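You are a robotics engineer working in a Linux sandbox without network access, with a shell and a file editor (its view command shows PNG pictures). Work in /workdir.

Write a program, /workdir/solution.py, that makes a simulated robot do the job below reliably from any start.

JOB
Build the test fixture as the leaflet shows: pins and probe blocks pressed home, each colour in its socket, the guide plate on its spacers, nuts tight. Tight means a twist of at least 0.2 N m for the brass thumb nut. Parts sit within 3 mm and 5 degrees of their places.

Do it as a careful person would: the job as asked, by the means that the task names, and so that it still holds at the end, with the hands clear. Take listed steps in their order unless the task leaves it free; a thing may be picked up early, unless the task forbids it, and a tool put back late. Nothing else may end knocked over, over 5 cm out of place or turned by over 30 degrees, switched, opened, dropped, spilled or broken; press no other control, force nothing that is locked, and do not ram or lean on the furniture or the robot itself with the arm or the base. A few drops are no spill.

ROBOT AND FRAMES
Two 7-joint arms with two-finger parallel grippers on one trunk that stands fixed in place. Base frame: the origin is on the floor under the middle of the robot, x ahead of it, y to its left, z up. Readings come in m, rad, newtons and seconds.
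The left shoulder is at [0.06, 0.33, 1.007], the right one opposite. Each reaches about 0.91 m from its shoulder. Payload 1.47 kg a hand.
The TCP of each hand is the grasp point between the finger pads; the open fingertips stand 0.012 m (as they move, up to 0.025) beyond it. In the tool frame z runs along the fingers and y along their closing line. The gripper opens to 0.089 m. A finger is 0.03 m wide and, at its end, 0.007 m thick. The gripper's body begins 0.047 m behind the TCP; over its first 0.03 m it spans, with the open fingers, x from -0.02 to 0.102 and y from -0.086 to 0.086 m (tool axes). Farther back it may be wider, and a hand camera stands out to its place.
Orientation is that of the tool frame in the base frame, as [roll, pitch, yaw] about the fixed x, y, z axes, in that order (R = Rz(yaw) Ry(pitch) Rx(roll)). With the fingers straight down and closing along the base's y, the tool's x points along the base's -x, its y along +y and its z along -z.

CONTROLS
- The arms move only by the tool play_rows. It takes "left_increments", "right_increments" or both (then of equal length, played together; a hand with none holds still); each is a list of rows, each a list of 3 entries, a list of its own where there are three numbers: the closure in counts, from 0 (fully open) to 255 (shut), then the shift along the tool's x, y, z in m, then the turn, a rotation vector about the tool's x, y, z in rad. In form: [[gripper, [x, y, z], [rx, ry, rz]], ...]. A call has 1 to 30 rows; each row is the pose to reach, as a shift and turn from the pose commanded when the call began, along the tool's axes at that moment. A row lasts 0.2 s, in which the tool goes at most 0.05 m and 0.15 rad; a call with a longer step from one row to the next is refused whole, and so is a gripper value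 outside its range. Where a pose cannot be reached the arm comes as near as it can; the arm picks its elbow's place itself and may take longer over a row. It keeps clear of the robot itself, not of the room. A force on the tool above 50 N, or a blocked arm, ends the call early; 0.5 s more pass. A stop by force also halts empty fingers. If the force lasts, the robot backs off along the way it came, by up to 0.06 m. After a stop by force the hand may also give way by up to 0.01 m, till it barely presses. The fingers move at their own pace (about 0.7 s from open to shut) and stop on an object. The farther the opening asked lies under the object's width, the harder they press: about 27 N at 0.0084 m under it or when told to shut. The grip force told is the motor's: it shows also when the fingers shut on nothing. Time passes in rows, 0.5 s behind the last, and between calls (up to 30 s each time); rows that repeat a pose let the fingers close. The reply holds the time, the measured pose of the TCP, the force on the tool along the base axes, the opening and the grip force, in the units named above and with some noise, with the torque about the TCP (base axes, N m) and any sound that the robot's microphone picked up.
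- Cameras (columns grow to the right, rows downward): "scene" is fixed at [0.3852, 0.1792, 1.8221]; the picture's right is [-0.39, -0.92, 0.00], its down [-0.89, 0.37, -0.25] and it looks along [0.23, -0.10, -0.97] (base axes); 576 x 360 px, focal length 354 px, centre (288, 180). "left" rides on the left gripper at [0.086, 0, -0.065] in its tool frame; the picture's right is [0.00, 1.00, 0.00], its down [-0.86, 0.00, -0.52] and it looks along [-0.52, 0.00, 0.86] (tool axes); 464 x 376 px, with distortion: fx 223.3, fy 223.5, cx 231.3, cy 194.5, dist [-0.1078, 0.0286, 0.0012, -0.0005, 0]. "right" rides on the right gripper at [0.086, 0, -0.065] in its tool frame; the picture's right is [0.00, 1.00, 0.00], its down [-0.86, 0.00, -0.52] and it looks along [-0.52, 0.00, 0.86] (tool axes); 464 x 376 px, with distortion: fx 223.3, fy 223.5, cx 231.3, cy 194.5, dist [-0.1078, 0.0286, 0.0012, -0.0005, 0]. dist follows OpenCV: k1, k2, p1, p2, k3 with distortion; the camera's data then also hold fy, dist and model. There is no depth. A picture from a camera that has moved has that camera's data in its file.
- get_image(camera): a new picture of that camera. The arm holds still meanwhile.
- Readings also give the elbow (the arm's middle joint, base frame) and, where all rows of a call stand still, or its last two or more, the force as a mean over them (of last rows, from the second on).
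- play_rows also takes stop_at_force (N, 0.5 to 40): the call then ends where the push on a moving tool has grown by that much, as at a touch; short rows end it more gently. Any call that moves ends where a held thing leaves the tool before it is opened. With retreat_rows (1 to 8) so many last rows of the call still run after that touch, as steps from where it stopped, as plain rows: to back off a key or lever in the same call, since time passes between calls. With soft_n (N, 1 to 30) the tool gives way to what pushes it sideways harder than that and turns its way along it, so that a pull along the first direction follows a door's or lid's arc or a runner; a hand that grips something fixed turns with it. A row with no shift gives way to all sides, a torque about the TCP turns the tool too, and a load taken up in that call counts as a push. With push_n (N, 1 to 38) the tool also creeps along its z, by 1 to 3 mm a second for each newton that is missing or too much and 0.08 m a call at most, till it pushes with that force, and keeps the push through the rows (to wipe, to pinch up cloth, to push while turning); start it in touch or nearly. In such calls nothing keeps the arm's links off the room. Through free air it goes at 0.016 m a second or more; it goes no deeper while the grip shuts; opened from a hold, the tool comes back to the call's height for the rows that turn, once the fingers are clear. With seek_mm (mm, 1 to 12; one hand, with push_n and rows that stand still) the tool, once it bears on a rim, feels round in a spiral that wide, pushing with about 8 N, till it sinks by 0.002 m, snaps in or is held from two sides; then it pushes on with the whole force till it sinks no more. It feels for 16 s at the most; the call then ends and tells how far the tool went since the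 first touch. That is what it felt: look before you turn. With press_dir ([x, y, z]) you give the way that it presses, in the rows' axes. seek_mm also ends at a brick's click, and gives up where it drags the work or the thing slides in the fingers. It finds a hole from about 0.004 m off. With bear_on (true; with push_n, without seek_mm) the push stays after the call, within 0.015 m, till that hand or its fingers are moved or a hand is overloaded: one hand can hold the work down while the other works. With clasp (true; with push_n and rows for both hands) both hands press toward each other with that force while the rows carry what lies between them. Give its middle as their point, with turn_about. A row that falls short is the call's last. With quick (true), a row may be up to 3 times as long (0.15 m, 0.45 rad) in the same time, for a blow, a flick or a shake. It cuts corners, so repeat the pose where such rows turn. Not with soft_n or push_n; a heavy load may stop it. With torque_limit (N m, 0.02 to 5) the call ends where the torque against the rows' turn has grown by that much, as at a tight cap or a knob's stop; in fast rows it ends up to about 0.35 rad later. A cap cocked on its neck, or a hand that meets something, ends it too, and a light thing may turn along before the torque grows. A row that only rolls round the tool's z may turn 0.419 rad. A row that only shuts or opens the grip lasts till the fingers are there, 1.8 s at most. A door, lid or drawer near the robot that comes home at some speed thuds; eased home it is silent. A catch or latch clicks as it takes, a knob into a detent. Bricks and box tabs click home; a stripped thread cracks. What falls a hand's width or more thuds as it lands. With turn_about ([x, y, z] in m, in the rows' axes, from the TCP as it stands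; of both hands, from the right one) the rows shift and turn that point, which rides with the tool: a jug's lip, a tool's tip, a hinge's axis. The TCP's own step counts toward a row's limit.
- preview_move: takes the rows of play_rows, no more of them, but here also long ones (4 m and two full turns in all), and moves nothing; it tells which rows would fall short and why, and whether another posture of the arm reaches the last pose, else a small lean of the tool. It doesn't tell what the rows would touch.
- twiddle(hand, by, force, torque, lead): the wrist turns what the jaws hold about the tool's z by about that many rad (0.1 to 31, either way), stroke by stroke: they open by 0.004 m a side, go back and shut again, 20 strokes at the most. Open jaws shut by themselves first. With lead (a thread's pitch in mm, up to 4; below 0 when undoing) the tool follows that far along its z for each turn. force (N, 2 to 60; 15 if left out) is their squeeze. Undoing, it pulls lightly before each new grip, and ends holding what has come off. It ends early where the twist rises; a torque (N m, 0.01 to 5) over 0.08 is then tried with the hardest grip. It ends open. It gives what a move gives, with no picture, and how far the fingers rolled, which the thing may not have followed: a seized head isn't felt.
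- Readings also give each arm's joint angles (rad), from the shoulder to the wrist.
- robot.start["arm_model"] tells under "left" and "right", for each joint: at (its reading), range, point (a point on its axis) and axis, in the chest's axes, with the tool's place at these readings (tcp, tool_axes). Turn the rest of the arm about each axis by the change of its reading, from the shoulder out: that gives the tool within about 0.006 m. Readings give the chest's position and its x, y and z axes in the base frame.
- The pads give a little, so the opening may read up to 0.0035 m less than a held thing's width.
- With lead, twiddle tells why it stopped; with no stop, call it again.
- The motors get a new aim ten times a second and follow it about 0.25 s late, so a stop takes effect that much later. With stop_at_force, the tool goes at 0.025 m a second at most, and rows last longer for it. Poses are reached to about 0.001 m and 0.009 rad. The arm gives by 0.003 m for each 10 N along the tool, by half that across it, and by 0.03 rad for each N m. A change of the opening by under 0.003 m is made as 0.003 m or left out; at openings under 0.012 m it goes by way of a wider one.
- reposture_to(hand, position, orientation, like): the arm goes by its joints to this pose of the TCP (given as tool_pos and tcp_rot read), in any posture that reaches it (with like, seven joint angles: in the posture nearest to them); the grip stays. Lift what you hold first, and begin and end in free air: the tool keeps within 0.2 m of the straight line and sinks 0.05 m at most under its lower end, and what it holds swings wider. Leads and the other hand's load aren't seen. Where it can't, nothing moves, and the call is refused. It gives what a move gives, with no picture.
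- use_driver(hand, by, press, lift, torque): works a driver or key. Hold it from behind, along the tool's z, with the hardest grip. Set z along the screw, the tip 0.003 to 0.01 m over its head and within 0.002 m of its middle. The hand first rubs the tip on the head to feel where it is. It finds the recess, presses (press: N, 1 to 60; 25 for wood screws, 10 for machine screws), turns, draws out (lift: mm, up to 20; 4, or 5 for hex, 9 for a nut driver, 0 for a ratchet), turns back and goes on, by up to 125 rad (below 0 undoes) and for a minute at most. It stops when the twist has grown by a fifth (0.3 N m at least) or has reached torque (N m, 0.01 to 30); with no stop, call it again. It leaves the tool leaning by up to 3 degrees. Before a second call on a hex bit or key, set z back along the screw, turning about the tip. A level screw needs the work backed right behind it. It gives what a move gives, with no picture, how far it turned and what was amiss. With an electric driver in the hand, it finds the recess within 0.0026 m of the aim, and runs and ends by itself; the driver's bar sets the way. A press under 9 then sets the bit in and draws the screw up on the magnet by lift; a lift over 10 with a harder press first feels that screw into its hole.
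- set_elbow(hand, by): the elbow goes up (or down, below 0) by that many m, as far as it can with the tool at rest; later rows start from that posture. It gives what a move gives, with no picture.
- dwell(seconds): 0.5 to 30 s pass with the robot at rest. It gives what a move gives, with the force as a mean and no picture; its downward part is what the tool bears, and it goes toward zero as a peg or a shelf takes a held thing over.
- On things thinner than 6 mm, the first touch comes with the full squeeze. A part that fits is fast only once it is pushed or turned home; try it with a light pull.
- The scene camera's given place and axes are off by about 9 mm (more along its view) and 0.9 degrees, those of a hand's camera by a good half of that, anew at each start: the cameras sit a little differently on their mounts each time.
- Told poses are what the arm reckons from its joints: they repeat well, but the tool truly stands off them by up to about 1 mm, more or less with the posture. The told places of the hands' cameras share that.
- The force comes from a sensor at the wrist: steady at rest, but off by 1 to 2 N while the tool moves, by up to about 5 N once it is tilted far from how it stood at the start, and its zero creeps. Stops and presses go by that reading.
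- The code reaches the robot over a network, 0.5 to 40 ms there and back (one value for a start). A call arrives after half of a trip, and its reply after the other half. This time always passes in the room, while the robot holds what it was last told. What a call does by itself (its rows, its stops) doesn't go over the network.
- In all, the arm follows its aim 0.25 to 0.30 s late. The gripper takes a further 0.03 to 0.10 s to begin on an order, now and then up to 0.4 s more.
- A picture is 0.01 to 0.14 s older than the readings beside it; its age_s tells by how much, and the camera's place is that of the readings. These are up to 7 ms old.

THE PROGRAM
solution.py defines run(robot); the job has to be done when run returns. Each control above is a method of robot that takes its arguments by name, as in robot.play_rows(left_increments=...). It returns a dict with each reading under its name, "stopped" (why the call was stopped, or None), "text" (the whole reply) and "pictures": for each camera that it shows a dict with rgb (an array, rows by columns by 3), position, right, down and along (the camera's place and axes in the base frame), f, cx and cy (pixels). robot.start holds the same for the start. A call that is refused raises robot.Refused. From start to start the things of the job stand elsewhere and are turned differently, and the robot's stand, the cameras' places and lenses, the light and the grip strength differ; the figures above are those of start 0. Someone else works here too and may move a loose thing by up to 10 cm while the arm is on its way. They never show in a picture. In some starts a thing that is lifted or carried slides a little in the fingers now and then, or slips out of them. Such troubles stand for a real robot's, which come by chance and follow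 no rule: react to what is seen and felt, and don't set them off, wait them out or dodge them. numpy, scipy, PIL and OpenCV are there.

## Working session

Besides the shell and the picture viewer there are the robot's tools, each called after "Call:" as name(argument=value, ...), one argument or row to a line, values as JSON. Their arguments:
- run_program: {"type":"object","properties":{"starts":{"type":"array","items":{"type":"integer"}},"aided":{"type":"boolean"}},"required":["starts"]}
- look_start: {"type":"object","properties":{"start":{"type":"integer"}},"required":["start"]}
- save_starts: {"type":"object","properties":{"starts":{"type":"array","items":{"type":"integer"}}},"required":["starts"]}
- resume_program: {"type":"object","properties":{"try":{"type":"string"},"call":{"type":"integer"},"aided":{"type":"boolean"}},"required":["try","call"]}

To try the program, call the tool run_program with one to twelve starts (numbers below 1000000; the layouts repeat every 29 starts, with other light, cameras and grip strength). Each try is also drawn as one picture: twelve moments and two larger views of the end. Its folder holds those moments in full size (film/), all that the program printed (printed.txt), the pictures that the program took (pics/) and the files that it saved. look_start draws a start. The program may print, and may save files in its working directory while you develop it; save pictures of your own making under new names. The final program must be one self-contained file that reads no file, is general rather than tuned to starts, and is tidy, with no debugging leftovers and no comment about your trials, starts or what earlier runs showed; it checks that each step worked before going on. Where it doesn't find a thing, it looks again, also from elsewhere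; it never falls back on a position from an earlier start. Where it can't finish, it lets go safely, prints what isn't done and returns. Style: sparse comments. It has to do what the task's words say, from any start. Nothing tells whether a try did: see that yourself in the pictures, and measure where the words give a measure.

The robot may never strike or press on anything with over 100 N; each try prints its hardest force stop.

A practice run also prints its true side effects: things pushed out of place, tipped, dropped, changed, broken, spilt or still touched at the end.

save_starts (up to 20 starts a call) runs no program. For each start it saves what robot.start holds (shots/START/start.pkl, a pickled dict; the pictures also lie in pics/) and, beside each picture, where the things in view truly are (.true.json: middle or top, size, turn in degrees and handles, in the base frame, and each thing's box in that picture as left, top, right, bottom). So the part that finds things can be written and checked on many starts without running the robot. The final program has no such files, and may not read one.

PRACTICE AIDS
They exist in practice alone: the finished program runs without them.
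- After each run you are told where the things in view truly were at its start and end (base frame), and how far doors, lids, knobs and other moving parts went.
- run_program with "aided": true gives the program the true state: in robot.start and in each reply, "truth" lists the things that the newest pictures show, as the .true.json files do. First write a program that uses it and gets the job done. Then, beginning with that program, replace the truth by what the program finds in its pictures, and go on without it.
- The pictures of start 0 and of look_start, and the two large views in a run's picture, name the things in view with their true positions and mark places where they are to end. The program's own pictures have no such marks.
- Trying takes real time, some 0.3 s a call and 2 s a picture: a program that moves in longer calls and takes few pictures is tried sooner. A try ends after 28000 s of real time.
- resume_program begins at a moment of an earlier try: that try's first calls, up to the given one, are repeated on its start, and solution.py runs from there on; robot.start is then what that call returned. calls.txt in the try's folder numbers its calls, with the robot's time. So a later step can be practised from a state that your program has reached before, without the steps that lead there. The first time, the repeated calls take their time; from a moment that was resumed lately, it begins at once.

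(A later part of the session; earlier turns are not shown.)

```bash
cd /workdir && cat src/a_base.py src/b_shape.py src/c_hand.py src/e_arm.py
```

```text
"""Builds the test fixture: pins, probe blocks, spacers, guide plate and thumb nuts."""
from contextlib import suppress
from copy import copy
from functools import cache
from itertools import product

import cv2
import numpy as np
from scipy.ndimage import maximum_filter1d
from scipy.spatial.transform import Rotation

MM = 0.001
CELL = 4 * MM
DEG = np.pi / 180
X, Y, UP = np.eye(3)


# ---- Vectors and poses (4 x 4 matrices), singly or in arrays

def unit(v):
    return v / np.maximum(np.linalg.norm(v, axis=-1, keepdims=True), 1e-12)


def dot(a, b):
    return np.sum(a * b, -1)


def angle(a, b):
    return np.arccos(np.clip(dot(a, b), -1, 1))


def apart(a, b):
    """The level distance between places."""
    return np.linalg.norm((a - b)[..., :2], axis=-1)


def heading(yaw):
    yaw = np.asarray(yaw, float)
    return np.stack([np.cos(yaw), np.sin(yaw), 0 * yaw], -1)


def bearing(v):
    return np.arctan2(v[..., 1], v[..., 0])


def wrap(turn, period=2 * np.pi):
    return (turn + period / 2) % period - period / 2


def grid(*ranges):
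    return np.stack(np.meshgrid(*ranges, indexing='ij'), -1).reshape(-1, len(ranges))


def frame(x, z, origin=0.0):
    x, z, origin = np.broadcast_arrays(x, z, origin)
    pose = np.zeros(x.shape[:-1] + (4, 4))
    pose[..., :3, :] = np.stack([x, np.cross(z, x), z, origin], -1)
    pose[..., 3, 3] = 1
    return pose


def motion(shift=0.0, turn=(0.0, 0.0, 0.0)):
    shift, turn = np.broadcast_arrays(np.asarray(shift, float), np.asarray(turn, float))
    axes = Rotation.from_rotvec(turn.reshape(-1, 3).copy()).as_matrix().reshape(turn.shape + (3,))
    return frame(axes[..., 0], axes[..., 2], shift)


def inverse(pose):
    back = pose.copy()
    back[..., :3, :3] = np.swapaxes(pose[..., :3, :3], -1, -2)
    back[..., :3, 3] = -dot(back[..., :3, :3], pose[..., None, :3, 3])
    return back


def carry(pose, points):
    return points @ np.swapaxes(pose[..., :3, :3], -1, -2) + pose[..., None, :3, 3]


def shifted(pose, by):
    return motion(by) @ pose


def offset(a, b):
    return apart(a[..., :3, 3], b[..., :3, 3])


def twist(pose):
    return Rotation.from_matrix(pose[..., :3, :3]).as_rotvec()
# ---- Shapes

def box(x, y, half_x, half_y, bottom, top, bore=0):
    return 0, x, y, half_x, half_y, bottom, top, bore


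def rod(x, y, radius, bottom, top, bore=0):
    return 1, x, y, radius, radius, bottom, top, bore


class Shape:
    """Upright boxes and rods, given in mm, with their edges sampled about every `step` mm."""

    def __init__(self, prisms, step=2.0, marks=(), shiny=False):
        self.prisms, self.step, self.shiny = list(prisms), step * MM, shiny
        table = np.array(self.prisms, float)
        self.round = table[:, 0] > 0
        self.middle = np.c_[table[:, 1:3], table[:, 5:7].mean(1)] * MM
        self.half = np.c_[table[:, 3:5], (table[:, 6] - table[:, 5]) / 2] * MM
        self.edges = np.concatenate([self._edges(*p) for p in self.prisms + list(marks)])
        square = np.tile(grid((-1, 1), (-1, 1), [0]), (3, 1))
        rings = np.where(self.round[:, None, None], heading(np.arange(12) * 30 * DEG), square)
        self.corners = self.middle[:, None] + np.concatenate([rings + UP, rings - UP], 1) * self.half[:, None]

    def _line(self, a, b):
        count = max(1, round(np.linalg.norm(b - a) / self.step))
        ends = np.linspace(a, b, count + 1)
        return np.stack([ends[:-1], ends[1:]], 1)

    def _edges(self, is_round, *sizes):
        x, y, half_x, half_y, bottom, top, bore = np.array(sizes) * MM
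        lines = []
        for half in [(half_x, half_y, 0)] + [(bore, bore, 0)] * int(bore > 0):
            if is_round:
                count = max(4, round(2 * np.pi * half[0] / self.step))
                ring = heading(np.linspace(0, 2 * np.pi, count + 1)) * half + [x, y, 0]
            else:
                ring = np.array([[1, 1, 0], [-1, 1, 0], [-1, -1, 0], [1, -1, 0], [1, 1, 0]]) * half + [x, y, 0]
            for a, b in zip(ring, ring[1:]):
                lines += [self._line(a + z * UP, b + z * UP) for z in {bottom, top}]
                if not is_round and half[0] != bore and top > bottom:
                    lines.append(self._line(a + bottom * UP, a + top * UP))
        return np.concatenate(lines)

    def outline(self, eye):
        """The pieces of edge, and of streaks on shiny rods, that an eye at this place in the shape's frame sees."""
        lines = [self.edges]
        for middle, half in zip(self.middle[self.round], self.half[self.round]):
            across = np.linspace(-1, 1, 1 + int(np.ceil(half[0] / (2 * MM))) if self.shiny else 2)
            sides = heading(bearing(eye - middle) + np.arcsin(across)) * half[0]
            limb = self._line(middle - half * UP, middle + half * UP)
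            lines += [limb + side for side in sides]
        lines = np.concatenate(lines)
        return lines[~self.hides(lines.mean(1), eye)]

    def hides(self, points, eye, grow=-0.4 * MM):
        start = points[:, None] - self.middle
        ray = eye - points[:, None] + 1e-9
        half = np.maximum(self.half + grow, 1e-5)
        mid, span = -start / ray, half / np.abs(ray)
        if self.round.any():
            flat = dot(ray[..., :2], ray[..., :2])
            near = -dot(start[..., :2], ray[..., :2]) / flat
            chord = near ** 2 - (dot(start[..., :2], start[..., :2]) - half[:, 0] ** 2) / flat
            mid[:, self.round, :2] = near[:, self.round, None]
            span[:, self.round, :2] = (np.sign(chord) * np.sqrt(np.abs(chord)))[:, self.round, None]
        return (np.minimum((mid + span).min(-1), 1) > np.maximum((mid - span).max(-1), 0)).any(1)

    def skin(self, step):
        points = []
        for is_round, middle, half in zip(self.round, self.middle, self.half):
            cube = grid(*[np.linspace(-1, 1, int(np.ceil(2 * h / step)) + 1) for h in half])
            cube = cube[np.abs(cube).max(1) > 0.999]
            if is_round:
                cube[:, :2] = unit(cube[:, :2]) * np.abs(cube[:, :2]).max(1, keepdims=True)
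            points.append(middle + cube * half)
        return np.concatenate(points)
# ---- The hand, in its tool frame

STROKE = 88.8 * MM
HOUSING = [box(4, 0, 26, 52, -85, -47), box(0, 0, 36, 52, -160, -85), box(-45, 0, 12, 17, -122, -83),
           box(92, 0, 18, 15, -100, -66), box(62, 0, 30, 12, -130, -95), rod(0, 0, 40, -290, -160)]


def fingertip(opening):
    return np.sqrt((55 * MM) ** 2 - (opening / 2 - 8.9 * MM) ** 2) - 30 * MM


def finger_prisms(opening):
    gap, tip = opening / 2 / MM, fingertip(opening) / MM
    prisms = []
    for side in (1, -1):
        prisms += [box(0, side * (gap + 3.3), 15, 3.3, tip - 41, tip),
                   box(0, side * (gap + 9.8), 8, 3.3, tip - 41, tip - 9.5),
                   box(0, side * (gap + 13), 14, 12, tip - 55, tip - 39)]
        for low, high, inner, outer in ((-42, tip - 55, 0.8 * gap, gap + 35), (-52, -42, 0.5 * gap, 0.9 * gap + 45),
                                        (-75, -52, 0, 0.7 * gap + 56)):
            prisms.append(box(0, side * (inner + outer) / 2, 14, (outer - inner) / 2, low, high))
    return prisms


def closure(opening):
    return int(round(255 * (1 - np.clip(opening / STROKE, 0, 1))))


@cache
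def skin_at(millimetres, step):
    prisms = finger_prisms(millimetres * MM)
    ends = prisms[:3] + prisms[6:9]
    return Shape(ends, 50).skin(step * MM), Shape([p for p in prisms if p not in ends] + HOUSING, 50).skin(14 * MM)


def hand_skin(opening, step):
    """Points on the fingers, `step` mm apart, and on the rest of the hand."""
    return skin_at(round(opening / MM), step)


# ---- The kit, in mm from the middle of the fixture's deck

TABLE, BOARD = -54, -46
SOCKETS = [(x, y) for x in (40, 0, -40) for y in (42, 0, -42)]
BUSHES = [(20, 70), (-20, -70)]
STUDS = [(57, -92), (-57, 92), (-57, -92), (57, 92)]
SITES = [(18, -90), (-18, 90)]
STUD_TOP, RAIL_TOP = 52, -34
FIXTURE = Shape([box(0, 0, 74.6, 109.6, BOARD, 0), box(-80, -58, 4, 27, -32, -17)]
                + [box(x, y, 9.7, 9.7, 0, 8, 6.9) for x, y in SOCKETS]
                + [rod(x, y, 7, 0, 10, 3.5) for x, y in BUSHES]
                + [rod(x, y, 3.9, 0, STUD_TOP) for x, y in STUDS], step=3,
                marks=[box(-67, 0, 4.1, 35.2, 0, 0)] + [rod(x, y, 2.5, 0, 0, 1) for x, y in grid((-68, 68), (-60, 60))])
TRAY = Shape([box(-20, 0, 159.5, 369.3, TABLE, BOARD)]
             + [box(32.5 + x, y - 248, 11.6, 11.6, BOARD, -37, 6.7) for x, y in grid((-58, 0, 58), (-58, 0, 58))]
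             + [box(-104.5, y, 8.6, 8.6, BOARD, -35.3, 3.7) for y in (-215.4, -280.4)]
             + [rod(-69.7, y, 3.7, BOARD, -37.6) for y in (167, 223, 279, 335)]
             + [box(55, y, 60, 4.5, BOARD, RAIL_TOP) for y in (236.5, 276.5)],
             step=4, marks=[box(-168, 0, 10.8, 75, BOARD, BOARD)])
LEAFLET_LEAN = 58 * DEG
DECK_HEIGHT = 0.8
SWEEP = (100, 60, -0.6), (90, 210, 0), (70, 350, 0.6), (-110, 340, 0.8), (-125, 200, 0), (-130, 60, -0.6)
PANEL_SCALE, PANEL_HEIGHT = 0.456, 47
PANEL = Shape([box(0, 0, 70 * PANEL_SCALE, 105 * PANEL_SCALE, 0, 0)],
              marks=[rod(x * PANEL_SCALE, y * PANEL_SCALE, 4, 0, 0) for x, y in SOCKETS])
LEAFLET = Shape([box(x, 107, 5, 215, -1, 0) for x in range(-50, 255, 10)], 500)
# ---- Moving an arm

HOPELESS = 100


class Terrain:
    """A height map in millimetre cells, and how far a hand stays above it."""
    SIZE = 1000, 1600
    CORNER = np.array([-0.45, -0.8])

    def __init__(self, kit, bodies, clutter=None):
        self.origin = kit[:2, 3] + self.CORNER
        self.heights = np.full(self.SIZE, kit[2, 3] + TABLE * MM, np.float32)
        if clutter is not None:
            self.heights += clutter
        prisms = np.concatenate([carry(pose, shape.corners) for shape, pose in bodies])
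        for corners in sorted(prisms, key=lambda c: c[:, 2].max()):
            hull = cv2.convexHull(np.round((corners[:, :2] - self.origin) / MM)[:, ::-1].astype(np.int32))
            cv2.fillConvexPoly(self.heights, hull, corners[:, 2].max())
        self.grown, self.board = {0: self.heights}, kit[2, 3] + BOARD * MM

    def height(self, points, margin=0):
        """The height under the points, with things widened by a margin in mm; a negative one drops small things."""
        if margin not in self.grown:
            kind = cv2.MORPH_ELLIPSE if 1 < margin < 6 else cv2.MORPH_RECT
            brush = cv2.getStructuringElement(kind, (2 * abs(margin) + 1,) * 2)
            operation = cv2.MORPH_DILATE if margin > 0 else cv2.MORPH_OPEN
            self.grown[margin] = cv2.morphologyEx(self.heights, operation, brush)
        cells = ((points[..., :2] - self.origin) / MM + 0.5).astype(np.int32)
        return self.grown[margin][cells[..., 0].clip(0, self.SIZE[0] - 1), cells[..., 1].clip(0, self.SIZE[1] - 1)]

    def gap(self, poses, points, margin):
        placed = carry(poses, points)
        return (placed[..., 2] - self.height(placed, margin)).min(-1)

    def headroom(self, poses, points, margin):
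        """The gap, allowing for a part that may have been put anywhere meanwhile."""
        placed = carry(poses, points)
        return (placed[..., 2] - self.height(placed, margin).clip(self.board + 24 * MM)).min(-1)

    def rested(self, poses, points):
        return shifted(poses, -self.gap(poses, points, 0)[..., None] * UP)


def cheapest(costs, surcharge):
    """The least total and its index; the surcharge is worked out for no more candidates than need be."""
    order = np.argsort(costs)[:(costs < HOPELESS).sum()]
    least, best = HOPELESS, 0
    for first in range(0, len(order), 100):
        batch = order[first:first + 100]
        if costs[batch[0]] > least - 0.1:
            break
        totals = costs[batch] + surcharge(batch)
        if totals.min() < least:
            least, best = totals.min(), batch[totals.argmin()]
    return least, best


def leaning(z, yaw):
    """The tool along z, with the camera towards yaw as it would be with the tool straight down."""
    down = frame(heading(yaw), -UP)
    axis = np.cross(-UP, z)
    return motion(0, unit(axis) * np.arccos(np.clip(-z[..., 2:], -1, 1))) @ down


def slanted(lean, way):
    return heading(way) * np.sin(lean)[..., None] - UP * np.cos(lean)[..., None]


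def yaw_of(pose):
    return bearing((inverse(leaning(pose[..., :3, 2], 0.0)) @ pose)[..., :3, 0] * [1, -1, 1])


def distance(a, b):
    """How many rows it takes from one pose to the other."""
    change = inverse(a) @ b
    turn = np.arccos(np.clip((np.trace(change, axis1=-2, axis2=-1) - 2) / 2, -1, 1))
    return np.maximum(np.linalg.norm(change[..., :3, 3], axis=-1) / 0.044, turn / 0.135)


def straight(a, b):
    change, share = inverse(a) @ b, np.linspace(0, 1, 200)[:, None]
    return a @ motion(share * change[:3, 3], share * twist(change))


def paced(path):
    """Rows along a finely sampled path, slowing at its end."""
    way = np.r_[0, np.cumsum(distance(path[:-1], path[1:]))]
    rest = np.r_[0, 0.2, np.arange(0.75, way[-1] + 1)]
    rest = rest[:np.searchsorted(rest, way[-1]) + 1]
    marks = way[-1] * (1 - rest[-2::-1] / rest[-1]) if len(rest) > 1 else way[-1:]
    return list(path[np.minimum(np.searchsorted(way, marks), len(path) - 1)])


def upper_hull(xs, ys):
    hull = []
    for point in xs + 1j * ys:
        while len(hull) > 1 and ((point - hull[-2]) / (hull[-1] - hull[-2])).imag >= 0:
            hull.pop()
        hull.append(point)
    return np.real(hull), np.imag(hull)


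class Arm:
    def __init__(self, robot, name):
        self.robot, self.name, self.side = robot, name, 1 if name == 'left' else -1
        model = robot.start['arm_model'][name]
        points, axes = np.array(model['point']), np.array(model['axis'])
        self.shoulder = points[0] + robot.start['chest position']
        self.upper = np.linalg.norm(points[3] - points[0])
        self.fore = np.linalg.norm(points[4] - points[3])
        self.kink = np.arccos(abs(unit(points[4] - points[3]) @ axes[4]))
        hand = np.array(model['tcp']) - points[4]
        self.length = hand @ model['tool_axes'][2]
        self.offset = np.sqrt(hand @ hand - self.length ** 2)
        self.bias, self.snaps = np.zeros(3), 0
        self.read(robot.start)
        self.mount = inverse(self.pose) @ camera_pose(robot.start['pictures'][name])
        self.aim, self.grip, self.parked, self.load = self.pose, self.opening, False, np.zeros((0, 3))

    def read(self, reply):
        self.reply = reply
        turn = Rotation.from_euler('xyz', reply[self.name + '_tcp_rot']).as_rotvec()
        self.pose = motion(reply[self.name + '_tool_pos'] + self.bias, turn)
        self.opening = reply[self.name + '_opening']
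        self.force = np.array(reply[self.name + '_contact_force'])
        self.joints = np.array(reply[self.name + '_joint angles'])
        self.last_joint = -self.side * self.joints[6]
        self.snaps += 'snap' in (reply.get('heard') or '')

    def correct(self, by):
        self.bias, self.pose, self.aim = self.bias + by, shifted(self.pose, by), shifted(self.aim, by)

    def posture(self, poses):
        """With the elbow up: the spare reach, and the wrist's swivel, bend and spin."""
        x, z = poses[..., :3, 0], poses[..., :3, 2]
        flange = poses[..., :3, 3] - self.length * z - self.shoulder
        fore = unit(flange * [1, 1, 0])
        for _ in range(6):
            out = unit(fore - dot(fore, z)[..., None] * z)
            wrist = flange - self.offset * out
            span = np.linalg.norm(wrist, axis=-1)
            inner = np.arccos(np.clip((span ** 2 + self.fore ** 2 - self.upper ** 2) / (2 * span * self.fore), -1, 1))
            pitch = (np.arcsin(wrist[..., 2] / span) - inner - self.kink)[..., None]
            fore = unit(wrist * [1, 1, 0]) * np.cos(pitch) + UP * np.sin(pitch)
        swivel, bend = angle(unit(np.cross(fore, z)), unit(np.cross(UP, fore))), angle(fore, z)
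        spin = np.arctan2(dot(np.cross(out, x), z), dot(out, x))
        return self.upper + self.fore - span, swivel, bend, spin

    def strain(self, poses):
        """0 for easy poses, growing towards the arm's limits and above HOPELESS beyond them."""
        spare, swivel, bend, spin = self.posture(poses)
        near = np.stack([(0.03 - spare) / 0.026, (spare - 0.36) / 0.08, (swivel - np.minimum(1.6, 1.3 * bend)) / 0.6,
                         (0.7 - bend) / 0.35, (bend - 2.2) / 0.5, (np.abs(spin) - 2.1) / 0.62]).clip(0)
        return (near ** 2).sum(0) + HOPELESS * (near.max(0) > 1)

    def within_reach(self, poses):
        """The poses, each turned about the TCP just enough for the arm to reach it."""
        for _ in range(4):
            lack = (3 * MM - self.posture(poses)[0]).clip(0, 20 * MM)
            axes = unit(np.cross(carry(inverse(poses), self.shoulder[None])[..., 0, :], UP))
            poses = poses @ motion(0, axes * lack[..., None] / self.length)
        return poses

    def play(self, poses, grips=None, **options):
        """Runs through the poses and tells whether the arm stopped early."""
        grips = [self.grip] * len(poses) if grips is None else grips
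        self.parked = False
        for first in range(0, len(poses), 30):
            changes = inverse(self.aim) @ np.array(poses[first:first + 30])
            rows = [[closure(grip), change[:3, 3].tolist(), twist(change).tolist()]
                    for grip, change in zip(grips[first:], changes)]
            self.read(self.robot.play_rows(**{self.name + '_increments': rows}, **options))
            self.aim, self.grip = poses[first + len(rows) - 1], grips[first + len(rows) - 1]
            stopped = bool(self.reply['stopped']) or 'out of reach' in self.reply['text']
            if stopped or 'push_n' in options:
                self.aim = self.pose
                return stopped
        return False

    def off_aim(self):
        change = inverse(self.aim) @ self.pose
        return max(np.linalg.norm(change[:3, 3]) / (1.3 * MM), np.linalg.norm(twist(change)) / 0.014)

    def settle(self):
        """Waits for a lagging arm, makes up for a small lasting offset and tells whether it is at its aim."""
        target = self.aim
        for _ in range(4):
            if self.off_aim() < 1:
                return True
            before = self.pose
            if self.play([self.aim]):
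                return False
            if self.off_aim() > 1 and distance(before, self.pose) < 0.025:
                self.aim = self.pose
                if distance(self.pose, target) > 0.5 or self.play([target] * 2):
                    return False
        return self.off_aim() < 2.5

    def move(self, target, **options):
        return self.play(paced(straight(self.aim, self.within_reach(target))), **options)

    def set_grip(self, opening):
        self.play([self.aim], [opening])

    def twiddle(self, **options):
        self.read(self.robot.twiddle(hand=self.name, **options))
        self.aim, self.grip = self.pose, self.opening
        return self.reply['stopped']

    def route(self, target, terrain, opening):
        """Up, over the terrain like a taut string, and down; the wrist neither straightens nor passes its stop."""
        share = np.linspace(0, 1, 400)[:, None]
        ends = np.array([self.aim, target])
        places, tools = [ends[0, :3, k] + share * (ends[1, :3, k] - ends[0, :3, k]) for k in (3, 2)]
        inward = unit((self.shoulder - places) * [1, 1, 0]) * np.sin(np.pi * share)
        yaws, share = yaw_of(ends), share[:, 0]

        def turned(by, lean):
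            return shifted(leaning(unit(tools + lean * inward), yaws[0] + share * by), places)

        def last_spin(by):
            spin = np.unwrap(self.posture(turned(by, lean))[3])
            return abs(spin[-1] - spin[0] + self.last_joint + wrap(spin[0] - self.last_joint))

        def risk(lean):
            spare, _, bend, _ = self.posture(turned(0, lean)[::10])
            return ((0.7 - bend).clip(0) ** 2).max() + ((0.02 - spare).clip(0) ** 2).max() * 1500 + 0.04 * lean
        lean = min((0, 0.15, 0.3, 0.5, 0.75), key=risk)
        path = turned(min(wrap(yaws[1] - yaws[0]) + np.array([0, 2, -2]) * np.pi, key=last_spin), lean)
        skins = [skin for each in np.linspace(self.opening, opening, 3) for skin in hand_skin(each, 8)]
        points = np.concatenate(skins + [self.load])
        checked = np.linspace(0, 399, int(6 * distance(*ends)) + 8).astype(int)
        for _ in range(2):
            needed = path[checked, 2, 3] + 12 * MM - terrain.headroom(path[checked], points, 8)
            needed = maximum_filter1d(needed, 15, mode='nearest')  # the arm cuts the corners between rows
            path[:, 2, 3] = np.interp(share, *upper_hull(share[checked], np.maximum(places[checked, 2], needed)))
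            if self.posture(path)[0].min() > 2 * MM:
                break
            path = self.within_reach(path)
        legs = straight(ends[0], path[0]), path, straight(path[-1], ends[1])
        return [row for leg in legs if leg is path or distance(leg[0], leg[-1]) > 0.02 for row in paced(leg)]

    def travel(self, target, terrain, opening=None):
        """Goes to the target, putting a drifted posture right, and tells whether it got there."""
        if self.off_aim() > 2:
            self.aim = self.pose
        if abs(self.joints[2]) > 1.4 or self.joints[5] < 0.1:
            self.unwind(terrain)
        opening = self.grip if opening is None else opening
        rows = self.route(self.within_reach(target), terrain, opening)
        if self.play(rows, [self.grip] * (len(rows) // 2) + [opening] * (len(rows) - len(rows) // 2)):
            return False
        if 0.45 < abs(self.joints[2]) < 1.4:
            self.read(self.robot.set_elbow(hand=self.name, by=0.3))
        return self.settle()

    def unwind(self, terrain):
        """Goes back to the usual posture, at a place where the upper arm stands upright and the hand has room."""
        self.aim = self.pose
        place = self.shoulder + [0.43, 0, 0]
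        self.play(self.route(shifted(self.aim, place - self.aim[:3, 3]), terrain, self.opening))
        with suppress(self.robot.Refused):
            self.read(self.robot.reposture_to(hand=self.name, position=place.tolist(), orientation=[np.pi, 0, 0],
                                              like=[0, 0, 0, 2, 0, 1, 0]))
        self.aim = self.pose

    def vantage(self, target, span, terrain, sight=-UP, aside=0.0, spin=None):
        """The cost and pose of the best view of the target from about this far, at an angle aside from a sight line."""
        around = np.arange(0, 360, 20)
        lean, way, yaw, far = grid(np.arange(2, 55, 10), around, around, (1, 1.25, 1.6, 2.1)).T
        tools = leaning(slanted(lean * DEG, way * DEG), yaw * DEG)
        rays = tools[:, :3, :3] @ self.mount[:3, :3] @ unit(np.array([0, -0.15, 1]))
        poses = shifted(tools, target - span * far[:, None] * rays - (tools @ self.mount)[:, :3, 3])
        cost = self.strain(poses) + 6 * np.log(far) + 20 * (angle(rays, unit(sight)) - aside) ** 2
        cost += 10 * (angle(rays, -UP) - 0.55).clip(0) ** 2
        spin, weight = (self.last_joint, 0.5) if spin is None else (spin, 3)
        cost += weight * np.abs(self.posture(poses)[3] - spin)
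        lines = target - rays[:, None] * np.arange(30, 130, 5)[:, None] * MM
        cost += 8 * (lines[..., 2] < terrain.height(lines, 8)).any(1)
        points = np.concatenate([*hand_skin(STROKE, 8), self.load])
        cost, best = cheapest(cost, lambda some: HOPELESS * (terrain.headroom(poses[some], points, 15) < 16 * MM))
        return cost, poses[best]

    def look(self):
        self.play([self.aim])
        picture = self.robot.get_image(camera=self.name)['pictures'][self.name]
        return View(picture, self.pose, self.mount, Shape(finger_prisms(self.opening) + HOUSING[:1], 50))
```

```bash
cd /workdir && cat src/d_view.py src/f_parts.py
```

```text
# ---- Pictures

def sample(image, pixels):
    flat = np.ascontiguousarray(pixels, np.complex64).reshape(-1)
    padded = np.zeros((len(flat) // 512 + 1) * 512, np.complex64)
    padded[:len(flat)] = flat
    values = cv2.remap(image, padded.view(np.float32).reshape(-1, 512, 2), None, cv2.INTER_LINEAR)
    return values.reshape((-1,) + image.shape[2:])[:len(flat)].reshape(pixels.shape + image.shape[2:])


def whole(pixels):
    return np.round(np.stack([pixels.real, pixels.imag], -1)).astype(np.int32)


def blur(image, sigma):
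    return cv2.GaussianBlur(image, (0, 0), sigma)


def camera_pose(picture):
    along = unit(np.array(picture['along'], float))
    return frame(unit(np.cross(picture['down'], along)), along, np.array(picture['position'], float))


class View:
    """A picture with its camera. Pixels are complex numbers, column + 1j * row."""

    def __init__(self, picture, carrier, mount, fingers=None):
        self.rgb = np.asarray(picture['rgb'], np.float32)
        self.carrier, self.mount, self.fingers = carrier, mount, fingers
        self.focal = picture['f'], picture.get('fy', picture['f'])
        self.centre = picture['cx'] + 1j * picture['cy'] - (0.5 + 0.5j)
        self.dist = picture.get('dist', [0] * 5)
        smooth = blur(self.rgb, 0.7) / (self.rgb.mean() + 40)
        slope = (cv2.Scharr(smooth, cv2.CV_32F, 1, 0) + 1j * cv2.Scharr(smooth, cv2.CV_32F, 0, 1)) / 32
        doubled = (slope ** 2).mean(-1)
        strength = np.sqrt(np.abs(doubled)) + 1e-9
        self.noise = max(float(np.percentile(strength, 40)), 0.002)
        self.sharp = self._planes(doubled / strength)
        self.soft = self._planes(doubled / (strength ** 2 + (3 * self.noise + 0.008) ** 2))

    @staticmethod
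    def _planes(field):
        return np.dstack([field.real, field.imag]).astype(np.float32)

    @property
    def pose(self):
        return self.carrier @ self.mount

    @property
    def eye(self):
        return self.pose[:3, 3]

    def project(self, points, pose=None):
        pose = self.pose if pose is None else pose
        x, y, depth = (pose[:3, :3].T @ (points.reshape(-1, 3) - pose[:3, 3]).T).reshape((3,) + points.shape[:-1])
        x, y = x / np.maximum(depth, MM), y / np.maximum(depth, MM)
        k1, k2, p1, p2, k3 = self.dist
        r = np.minimum(x * x + y * y, 4.0)
        scale = 1 + r * (k1 + r * (k2 + r * k3))
        column = self.focal[0] * (x * scale + 2 * p1 * x * y + p2 * (r + 2 * x * x))
        row = self.focal[1] * (y * scale + 2 * p2 * x * y + p1 * (r + 2 * y * y))
        return column + 1j * row + self.centre

    def shows(self, points, bodies=(), border=3):
        pixels = self.project(points)
        rows, columns = self.rgb.shape[:2]
        seen = (np.abs(pixels.real - columns / 2) < columns / 2 - border)
        seen &= np.abs(pixels.imag - rows / 2) < rows / 2 - border
        blockers = [(*body, -MM) for body in bodies] + ([(self.fingers, self.carrier, MM)] if self.fingers else [])
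        for shape, pose, grow in blockers:
            back = inverse(pose)
            seen[seen] = ~shape.hides(carry(back, points[seen]), carry(back, self.eye)[0], grow)
        return seen

    def outline(self, shape, pose, bodies=()):
        lines = shape.outline(carry(inverse(pose), self.eye)[0])
        return lines[self.shows(carry(pose, lines.mean(1)), bodies)]

    def accounted(self, bodies):
        """A mask of the pixels at the bodies' edges and on their small pieces."""
        known = np.zeros(self.rgb.shape[:2], np.uint8)
        for shape, pose in bodies:
            cv2.polylines(known, whole(self.project(carry(pose, self.outline(shape, pose, bodies)))), False, 1)
            for corners in carry(pose, shape.corners[shape.half[:, :2].min(1) < 30 * MM]):
                if ((corners - self.eye) @ self.pose[:3, 2]).min() > 5 * MM:
                    cv2.fillConvexPoly(known, cv2.convexHull(whole(self.project(corners))), 1)
        return cv2.dilate(known, cv2.getStructuringElement(cv2.MORPH_ELLIPSE, (5, 5)))[..., None]

    def trace(self, lines):
        """Middles, normals and lengths in the picture of pieces of edge."""
        ends = self.project(lines)
        along = ends[..., 1] - ends[..., 0]
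        length = np.abs(along) + 1e-9
        return ends.mean(-1), 1j * along / length, length

    @staticmethod
    def response(field, pixels, normals):
        values, doubled = sample(field, pixels), normals ** 2
        return values[..., 0] * doubled.real + values[..., 1] * doubled.imag

    def match(self, lines, reach):
        """For each piece of edge the picture's edge beside it: pixel, normal and weight."""
        middles, normals, lengths = self.trace(lines)
        offsets = np.arange(-reach - 1.0, reach + 1.1, 0.5)
        profile = self.response(self.sharp, middles[:, None] + offsets * normals[:, None], normals[:, None])
        before, here, after = profile[:, :-2], profile[:, 1:-1], profile[:, 2:]
        merit = np.maximum(here, 0) / (np.abs(here) + 3 * self.noise + 0.02) * ((here >= before) & (here > after))
        merit = merit * np.exp(-(offsets[1:-1] / (reach + 0.5)) ** 2)
        best = np.arange(len(lines)), merit.argmax(1)
        bend = np.minimum(before[best] - 2 * here[best] + after[best], -1e-6)
        shift = offsets[1:-1][best[1]] + np.clip((before[best] - after[best]) / bend / 4, -0.5, 0.5)
        return middles + shift * normals, normals, merit[best] ** 2 * np.minimum(lengths, 3)


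def adjust(misfit, start, spread, slack):
    """One robust Gauss-Newton step; misfit(values) gives residuals in pixels and their weights."""
    residuals, weights = misfit(start)
    slopes = np.stack([(misfit(start + 0.01 * step)[0] - residuals) * 100 for step in np.diag(spread)], 1)
    step = np.zeros(len(start))
    for _ in range(3):
        trust = weights / (1 + ((residuals + slopes @ step) / slack) ** 2) / (4 * slack ** 2)
        normal = slopes.T @ (slopes * trust[:, None]) + np.eye(len(start))
        step = -np.linalg.solve(normal, slopes.T @ (trust * residuals) + start / spread)
    return start + step * spread


class Sighting:
    """The edges of a shape, paired with the edges beside them in one view."""

    def __init__(self, view, shape, pose, reach, bodies=()):
        lines = view.outline(shape, pose, bodies)
        self.view, self.points = view, lines.mean(1)
        self.pixels, self.normals, self.weights = view.match(carry(pose, lines), reach)

    def misfit(self, pose, camera=None):
        return ((self.view.project(carry(pose, self.points), camera) - self.pixels) * self.normals.conj()).real


def nudged(pose, values):
    return motion(pose[:3, 3] + values[..., :3], values[..., 3:]) @ shifted(pose, -pose[:3, 3])


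def fit(shape, pose, views, reaches, spread, bodies=()):
    """Moves a shape onto its edges in the views; spread is how far each of the six coordinates may be off."""
    values = np.zeros(6)
    for reach in reaches:
        seen = [Sighting(view, shape, nudged(pose, values), reach, bodies) for view in views]
        weights = np.concatenate([s.weights for s in seen])

        def misfit(trial):
            moved = nudged(pose, trial)
            return np.concatenate([s.misfit(moved) for s in seen]), weights
        values = adjust(misfit, values, spread, max(reach / 3, 0.5))
    return nudged(pose, values)


def spread_of(across, up, lean, turn):
    return np.array([across * MM, across * MM, up * MM, lean * DEG, lean * DEG, turn * DEG]) + 1e-7


def level_shifts(reach, step, heights=(0,)):
    steps = np.arange(-round(reach / step), round(reach / step) + 1) * step
    return grid(steps, steps, heights) * MM


def slide(shape, poses, view, shifts):
    """The one among the poses, each tried with all shifts, whose edges the view shows best."""
    field, best = blur(view.soft, max(1.6, 0.5 / np.linalg.norm(view.eye - poses[0][:3, 3]))), []
    for pose in poses:
        lines = carry(pose, view.outline(shape, pose))
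        lines = lines[::len(lines) // 400 + 1]
        _, normals, lengths = view.trace(lines)
        scores = np.concatenate([view.response(field, view.project(lines.mean(1) + some[:, None]), normals) @ lengths
                                 for some in np.array_split(shifts, len(shifts) // 400 + 1)])
        best.append((scores.max(), shifted(pose, shifts[scores.argmax()])))
    return max(best, key=lambda b: b[0])[1]


def agreement(shape, pose, views, bodies=()):
    """The share of the shape's visible edges that the views confirm, and the length in pixels of those edges."""
    found = length = 0.0
    for view in views:
        middles, normals, lengths = view.trace(carry(pose, view.outline(shape, pose, bodies)))
        found += view.response(view.soft, middles, normals) @ lengths
        length += lengths.sum()
    return found / (length + 10), length
# ---- Recognising the loose parts

class Form:
    """A kind of part. Its z axis points up when it is fitted; `order` is its symmetry about that axis.

    `enough` is the share of its edges that a picture must confirm, `tilts` are the angles at which it may rest.
    """

    def __init__(self, prisms, enough, tilts, order=24, shiny=False, reversible=False, marks=(), step=1.5, handle=0):
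        self.enough, self.tilts, self.square, self.reversible = enough, tilts, order < 24, reversible
        self.still_there = max(0.2, 0.72 * enough)
        self.shape, self.sketch = Shape(prisms, step, marks), Shape(prisms, step + 1, marks, shiny)
        self.skin, self.hull = self.shape.skin(4 * MM), self.shape.skin(13 * MM)
        self.handle, self.half = self.shape.middle[handle], self.shape.half[handle]
        self.foot, self.head = -self.skin[:, 2].min(), self.skin[:, 2].max()
        self.emphasis = np.array([2 if shiny else 1, 1])
        self.turns = motion(0, np.arange(order)[:, None] * 2 * np.pi / order * UP)


BLOCK = Form([box(0, 0, 9, 9, -8, 8), box(0, 0, 6, 6, -16, -8)]
             + [rod(x, y, 0.9, 8, 23) for x, y in grid((-4.5, 4.5), (-4.5, 4.5))], 0.25, (0, 65, 95), order=4)
PIN = Form([rod(0, 0, 7, -7, 7), rod(0, 0, 2.9, -16.2, -7), rod(0, 0, 2.1, 7, 28.2)], 0.15, (0, 90), shiny=True)
SPACER = Form([rod(0, 0, 8.7, -16, 16, 4.5)], 0.4, (0, 90), reversible=True)
NUT = Form([rod(0, 0, 13, -3, 8, 4.4), rod(0, 0, 8, -8, -3, 4.4)], 0.38, (0, 47, 90, 180))
HOLES = [rod(x, y, size, 6, 6) for places, size in ((SOCKETS, 8.3), (STUDS, 4.8), (BUSHES, 3.5)) for x, y in places]
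PLATE = Form([box(0, 0, 70, 105, 0, 6), rod(0, 92, 8.9, 6, 28), rod(0, -92, 8.9, 6, 28)], 0.4, (0,), order=2,
             step=4, handle=1, marks=HOLES)
COLOURS = 'blue', 'red', 'yellow'
FORMS = {'pin': PIN, 'blue block': BLOCK, 'red block': BLOCK, 'yellow block': BLOCK, 'spacer': SPACER, 'nut': NUT,
         'plate': PLATE, 'unknown': NUT}


class Part:
    """A part is `sure` once seen from close by, `fresh` till a hand moves things again, and `fast` when snapped in."""

    def __init__(self, name, pose, share=0.0, merit=0.0, sure=False):
        self.name, self.pose, self.share, self.merit, self.sure = name, pose, share, merit, sure
        self.form = FORMS[name]
        self.shape = self.form.shape
        self.fresh = self.fast = False

    @property
    def place(self):
        return self.pose[:3, 3]


def hues(colours):
    red, green, blue = np.moveaxis(colours / (colours.max(-1, keepdims=True) + 10), -1, 0)
    return {'red': red - np.maximum(green, blue), 'green': green - np.maximum(red, blue),
            'blue': blue - np.maximum(red, green), 'yellow': np.minimum(red, green) - blue}


def named(form, pose, views):
    """What a part of this form is called, going by its colour; None where the colour rules it out."""
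    inside = carry(pose, grid(*[(-0.55, 0, 0.55)] * 3) * form.half)
    colours = np.concatenate([sample(view.rgb, view.project(inside)) for view in views])
    tones = {name: np.median(tone) for name, tone in hues(colours).items()}
    colour = max(COLOURS, key=tones.get)
    if form is BLOCK:
        return colour + ' block' if tones[colour] > 0.25 else None
    if form is NUT:
        return 'nut' if tones['yellow'] > 0.15 else None
    return None if tones[colour] > 0.3 else 'pin' if form is PIN else 'spacer'


class Evidence:
    """The edges around a spot in a few views, with those of known bodies toned down."""

    def __init__(self, spot, masks, solids):
        self.spot, self.views, self.solids = spot, list(masks), solids
        self.narrow = [view.soft * (1 - np.float32(0.65) * mask) for view, mask in masks.items()]
        self.wide = [blur(field, 0.35 / np.linalg.norm(view.eye - spot)) for view, field in zip(masks, self.narrow)]

    def support(self, form, poses, fields):
        """For poses close to the first: the confirmed and the whole length of the edges across and along the form."""
        found = length = 0.0
        for view, field in zip(self.views, fields):
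            lines = view.outline(form.sketch, poses[0], self.solids)
            kinds = np.eye(2)[np.int32(np.abs(lines[:, 0, 2] - lines[:, 1, 2]) > 1e-5)]
            middles, normals, lengths = view.trace(carry(poses, lines.reshape(-1, 3)).reshape(len(poses), -1, 2, 3))
            found, length = found + view.response(field, middles, normals) * lengths @ kinds, length + lengths @ kinds
        return found, length

    def merits(self, form, poses, fields):
        found, length = self.support(form, poses, fields)
        return (found - 0.08 * length) @ form.emphasis

    def rate(self, form, pose):
        """The share of edges confirmed, held down by the weaker of the two kinds, and a merit to compare forms by."""
        found, length = np.array(self.support(form, pose[None], self.narrow))[:, 0]
        share = (found.sum() / (length.sum() + 10) + ((found + 2) / (length + 10)).min()) / 2
        return share, found.sum() - 0.2 * length.sum()

    def guesses(self, form, terrain):
        """Resting poses near the spot, the most promising first."""
        yaws = np.arange(0, 180 if form.reversible else 360, 20)
        angles = [grid(yaws if tilt % 180 else yaws[:5 if form.square else 1], [tilt], [0]) for tilt in form.tilts]
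        places, found = self.spot + np.r_[[0 * UP], level_shifts(18, 3)], []
        for turn in Rotation.from_euler('ZYZ', np.concatenate(angles), degrees=True).as_rotvec():
            poses = terrain.rested(shifted(motion(0, turn), places), form.hull)
            merits = self.merits(form, poses, self.wide)
            found.append((merits.max(), poses[merits.argmax()]))
        return [pose for _, pose in sorted(found, key=lambda f: -f[0])]

    def refine(self, form, pose, spread, terrain=None, axes=np.eye(6)):
        """Tries poses at random around the best so far; with a terrain they rest on it."""
        def tried(trials):
            trials = trials @ axes
            if not form.square:
                trials[:, 3:] -= np.outer(trials[:, 3:] @ pose[:3, 2], pose[:3, 2])
            poses = nudged(pose, trials)
            return poses if terrain is None else shifted(terrain.rested(poses, form.skin), trials[:, :3] * UP)
        random, mean = np.random.default_rng(0), np.zeros(6)
        for fields in [self.wide] * 3 + [self.narrow] * 4:
            trials = mean + np.r_[[0 * mean], random.standard_normal((100, 6))] * spread
            best = trials[np.argsort(-self.merits(form, tried(trials), fields))[:10]]
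            mean, spread = best.mean(0), 0.8 * best.std(0) + 0.2 * spread
        return tried(mean[None])[0]

    def resting(self, form, guess, terrain):
        """The better of a level and a leaning pose near the guess."""
        leant = self.refine(form, guess, spread_of(2.5, 0.7, 13, 8), terrain)
        level = self.refine(form, levelled(leant), spread_of(1.5, 0.3, 0, 4), terrain)
        return level if self.rate(form, level)[1] > 0.9 * self.rate(form, leant)[1] else leant

    def identify(self, terrain, hints):
        """The part that explains these edges best, if any does well enough. Hints need not rest on the terrain."""
        parts = [self.part(hint.form, self.refine(hint.form, hint.pose, spread_of(1.5, 2.5, 6, 6)), hint.sure, 0.85)
                 for hint in hints]
        for form in (BLOCK, NUT, SPACER, PIN):
            if any(named(form, motion(self.spot + shift), self.views) for shift in level_shifts(18, 6)):
                guesses = [guess for guess in self.guesses(form, terrain)[:6] if named(form, guess, self.views)]
                parts += [self.part(form, self.resting(form, guess, terrain)) for guess in guesses[:3]]
        best = max(filter(None, parts), key=lambda part: part.merit, default=None)
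        twin = best and best.form is NUT and self.part(NUT, self.resting(NUT, overturned(best.pose), terrain))
        return twin if twin and twin.merit > best.merit else best

    def part(self, form, pose, known=False, credit=1.0):
        name, (share, merit) = named(form, pose, self.views), self.rate(form, pose)
        plausible = name and share > (form.still_there if known else form.enough)
        return Part(name, pose, share, credit * merit, known) if plausible else None


def levelled(pose):
    """The nearest pose in which the part stands or lies flat."""
    axis = pose[:3, 2]
    if abs(axis[2]) > 0.75:
        return frame(unit(pose[:3, 0] * [1, 1, 0]), UP * np.sign(axis[2]), pose[:3, 3])
    return frame(UP, unit(axis * [1, 1, 0]), pose[:3, 3])


def overturned(nut):
    """The pose in which a nut looks much the same, but has its hub on the other side."""
    twin = nut @ motion(5 * MM * UP, np.pi * X)
    return shifted(twin, (carry(nut, NUT.skin)[:, 2].min() - carry(twin, NUT.skin)[:, 2].min()) * UP)


def knottiness(view, mask):
    """How much the edges outside the mask look like small things rather than lines."""
    field = view.soft * (1 - mask)
    strength = np.linalg.norm(field, axis=-1)
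    return blur(strength ** 2, 4) - np.linalg.norm(blur(field * strength[..., None], 4), axis=-1)


def detect(views, points, terrain, bodies, hints=()):
    """Parts at the hints and over the points that the bodies do not account for, and the spots that remain unclear."""
    masks = {view: view.accounted(bodies + [(view.fingers, view.carrier)]) for view in views}
    solids = [(Shape(shape.prisms[:1], 500), pose) for shape, pose in bodies if shape in (FIXTURE, PLATE.shape)]
    points = np.vstack([hint.place for hint in hints] + [points])
    pixels = {view: view.project(points) for view in views}
    weights = {view: view.shows(points, solids, 8) * (0.25 / np.linalg.norm(points - view.eye, axis=1)) ** 4
               for view in views}
    knots = {view: sample(knottiness(view, masks[view]), pixels[view]) for view in views}
    parts, untried = [], np.ones(len(points))
    while len(parts) < 70:
        signs = sum(weights[view] * knots[view] for view in views) / (sum(weights.values()) + 0.1)
        signs[:len(hints)] = 9
        index = (signs * untried).argmax()
        if signs[index] * untried[index] < 0.12:
            break
        spot = points[index]
        near = [view for view in sorted(views, key=lambda v: -weights[v][index])[:3] if weights[view][index]]
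        evidence = Evidence(spot, {view: masks[view] for view in near}, solids)
        part = evidence.identify(terrain, hints[index:index + 1]) if near else None
        log(f'      spot {signs[index]:.2f}', ((spot - bodies[0][1][:3, 3]) * 1e3).round(), part and (part.name, round(part.share, 2)))
        untried[np.linalg.norm(points - spot, axis=1) < (8 if part else 18) * MM] = 0
        parts.append(part or Part('unknown', motion(spot)))
        for view in views:
            if part and view.shows(part.place[None], border=-30)[0]:
                masks[view] |= view.accounted([(part.shape, part.pose)])
                knots[view] = sample(knottiness(view, masks[view]), pixels[view])
    return parts
```

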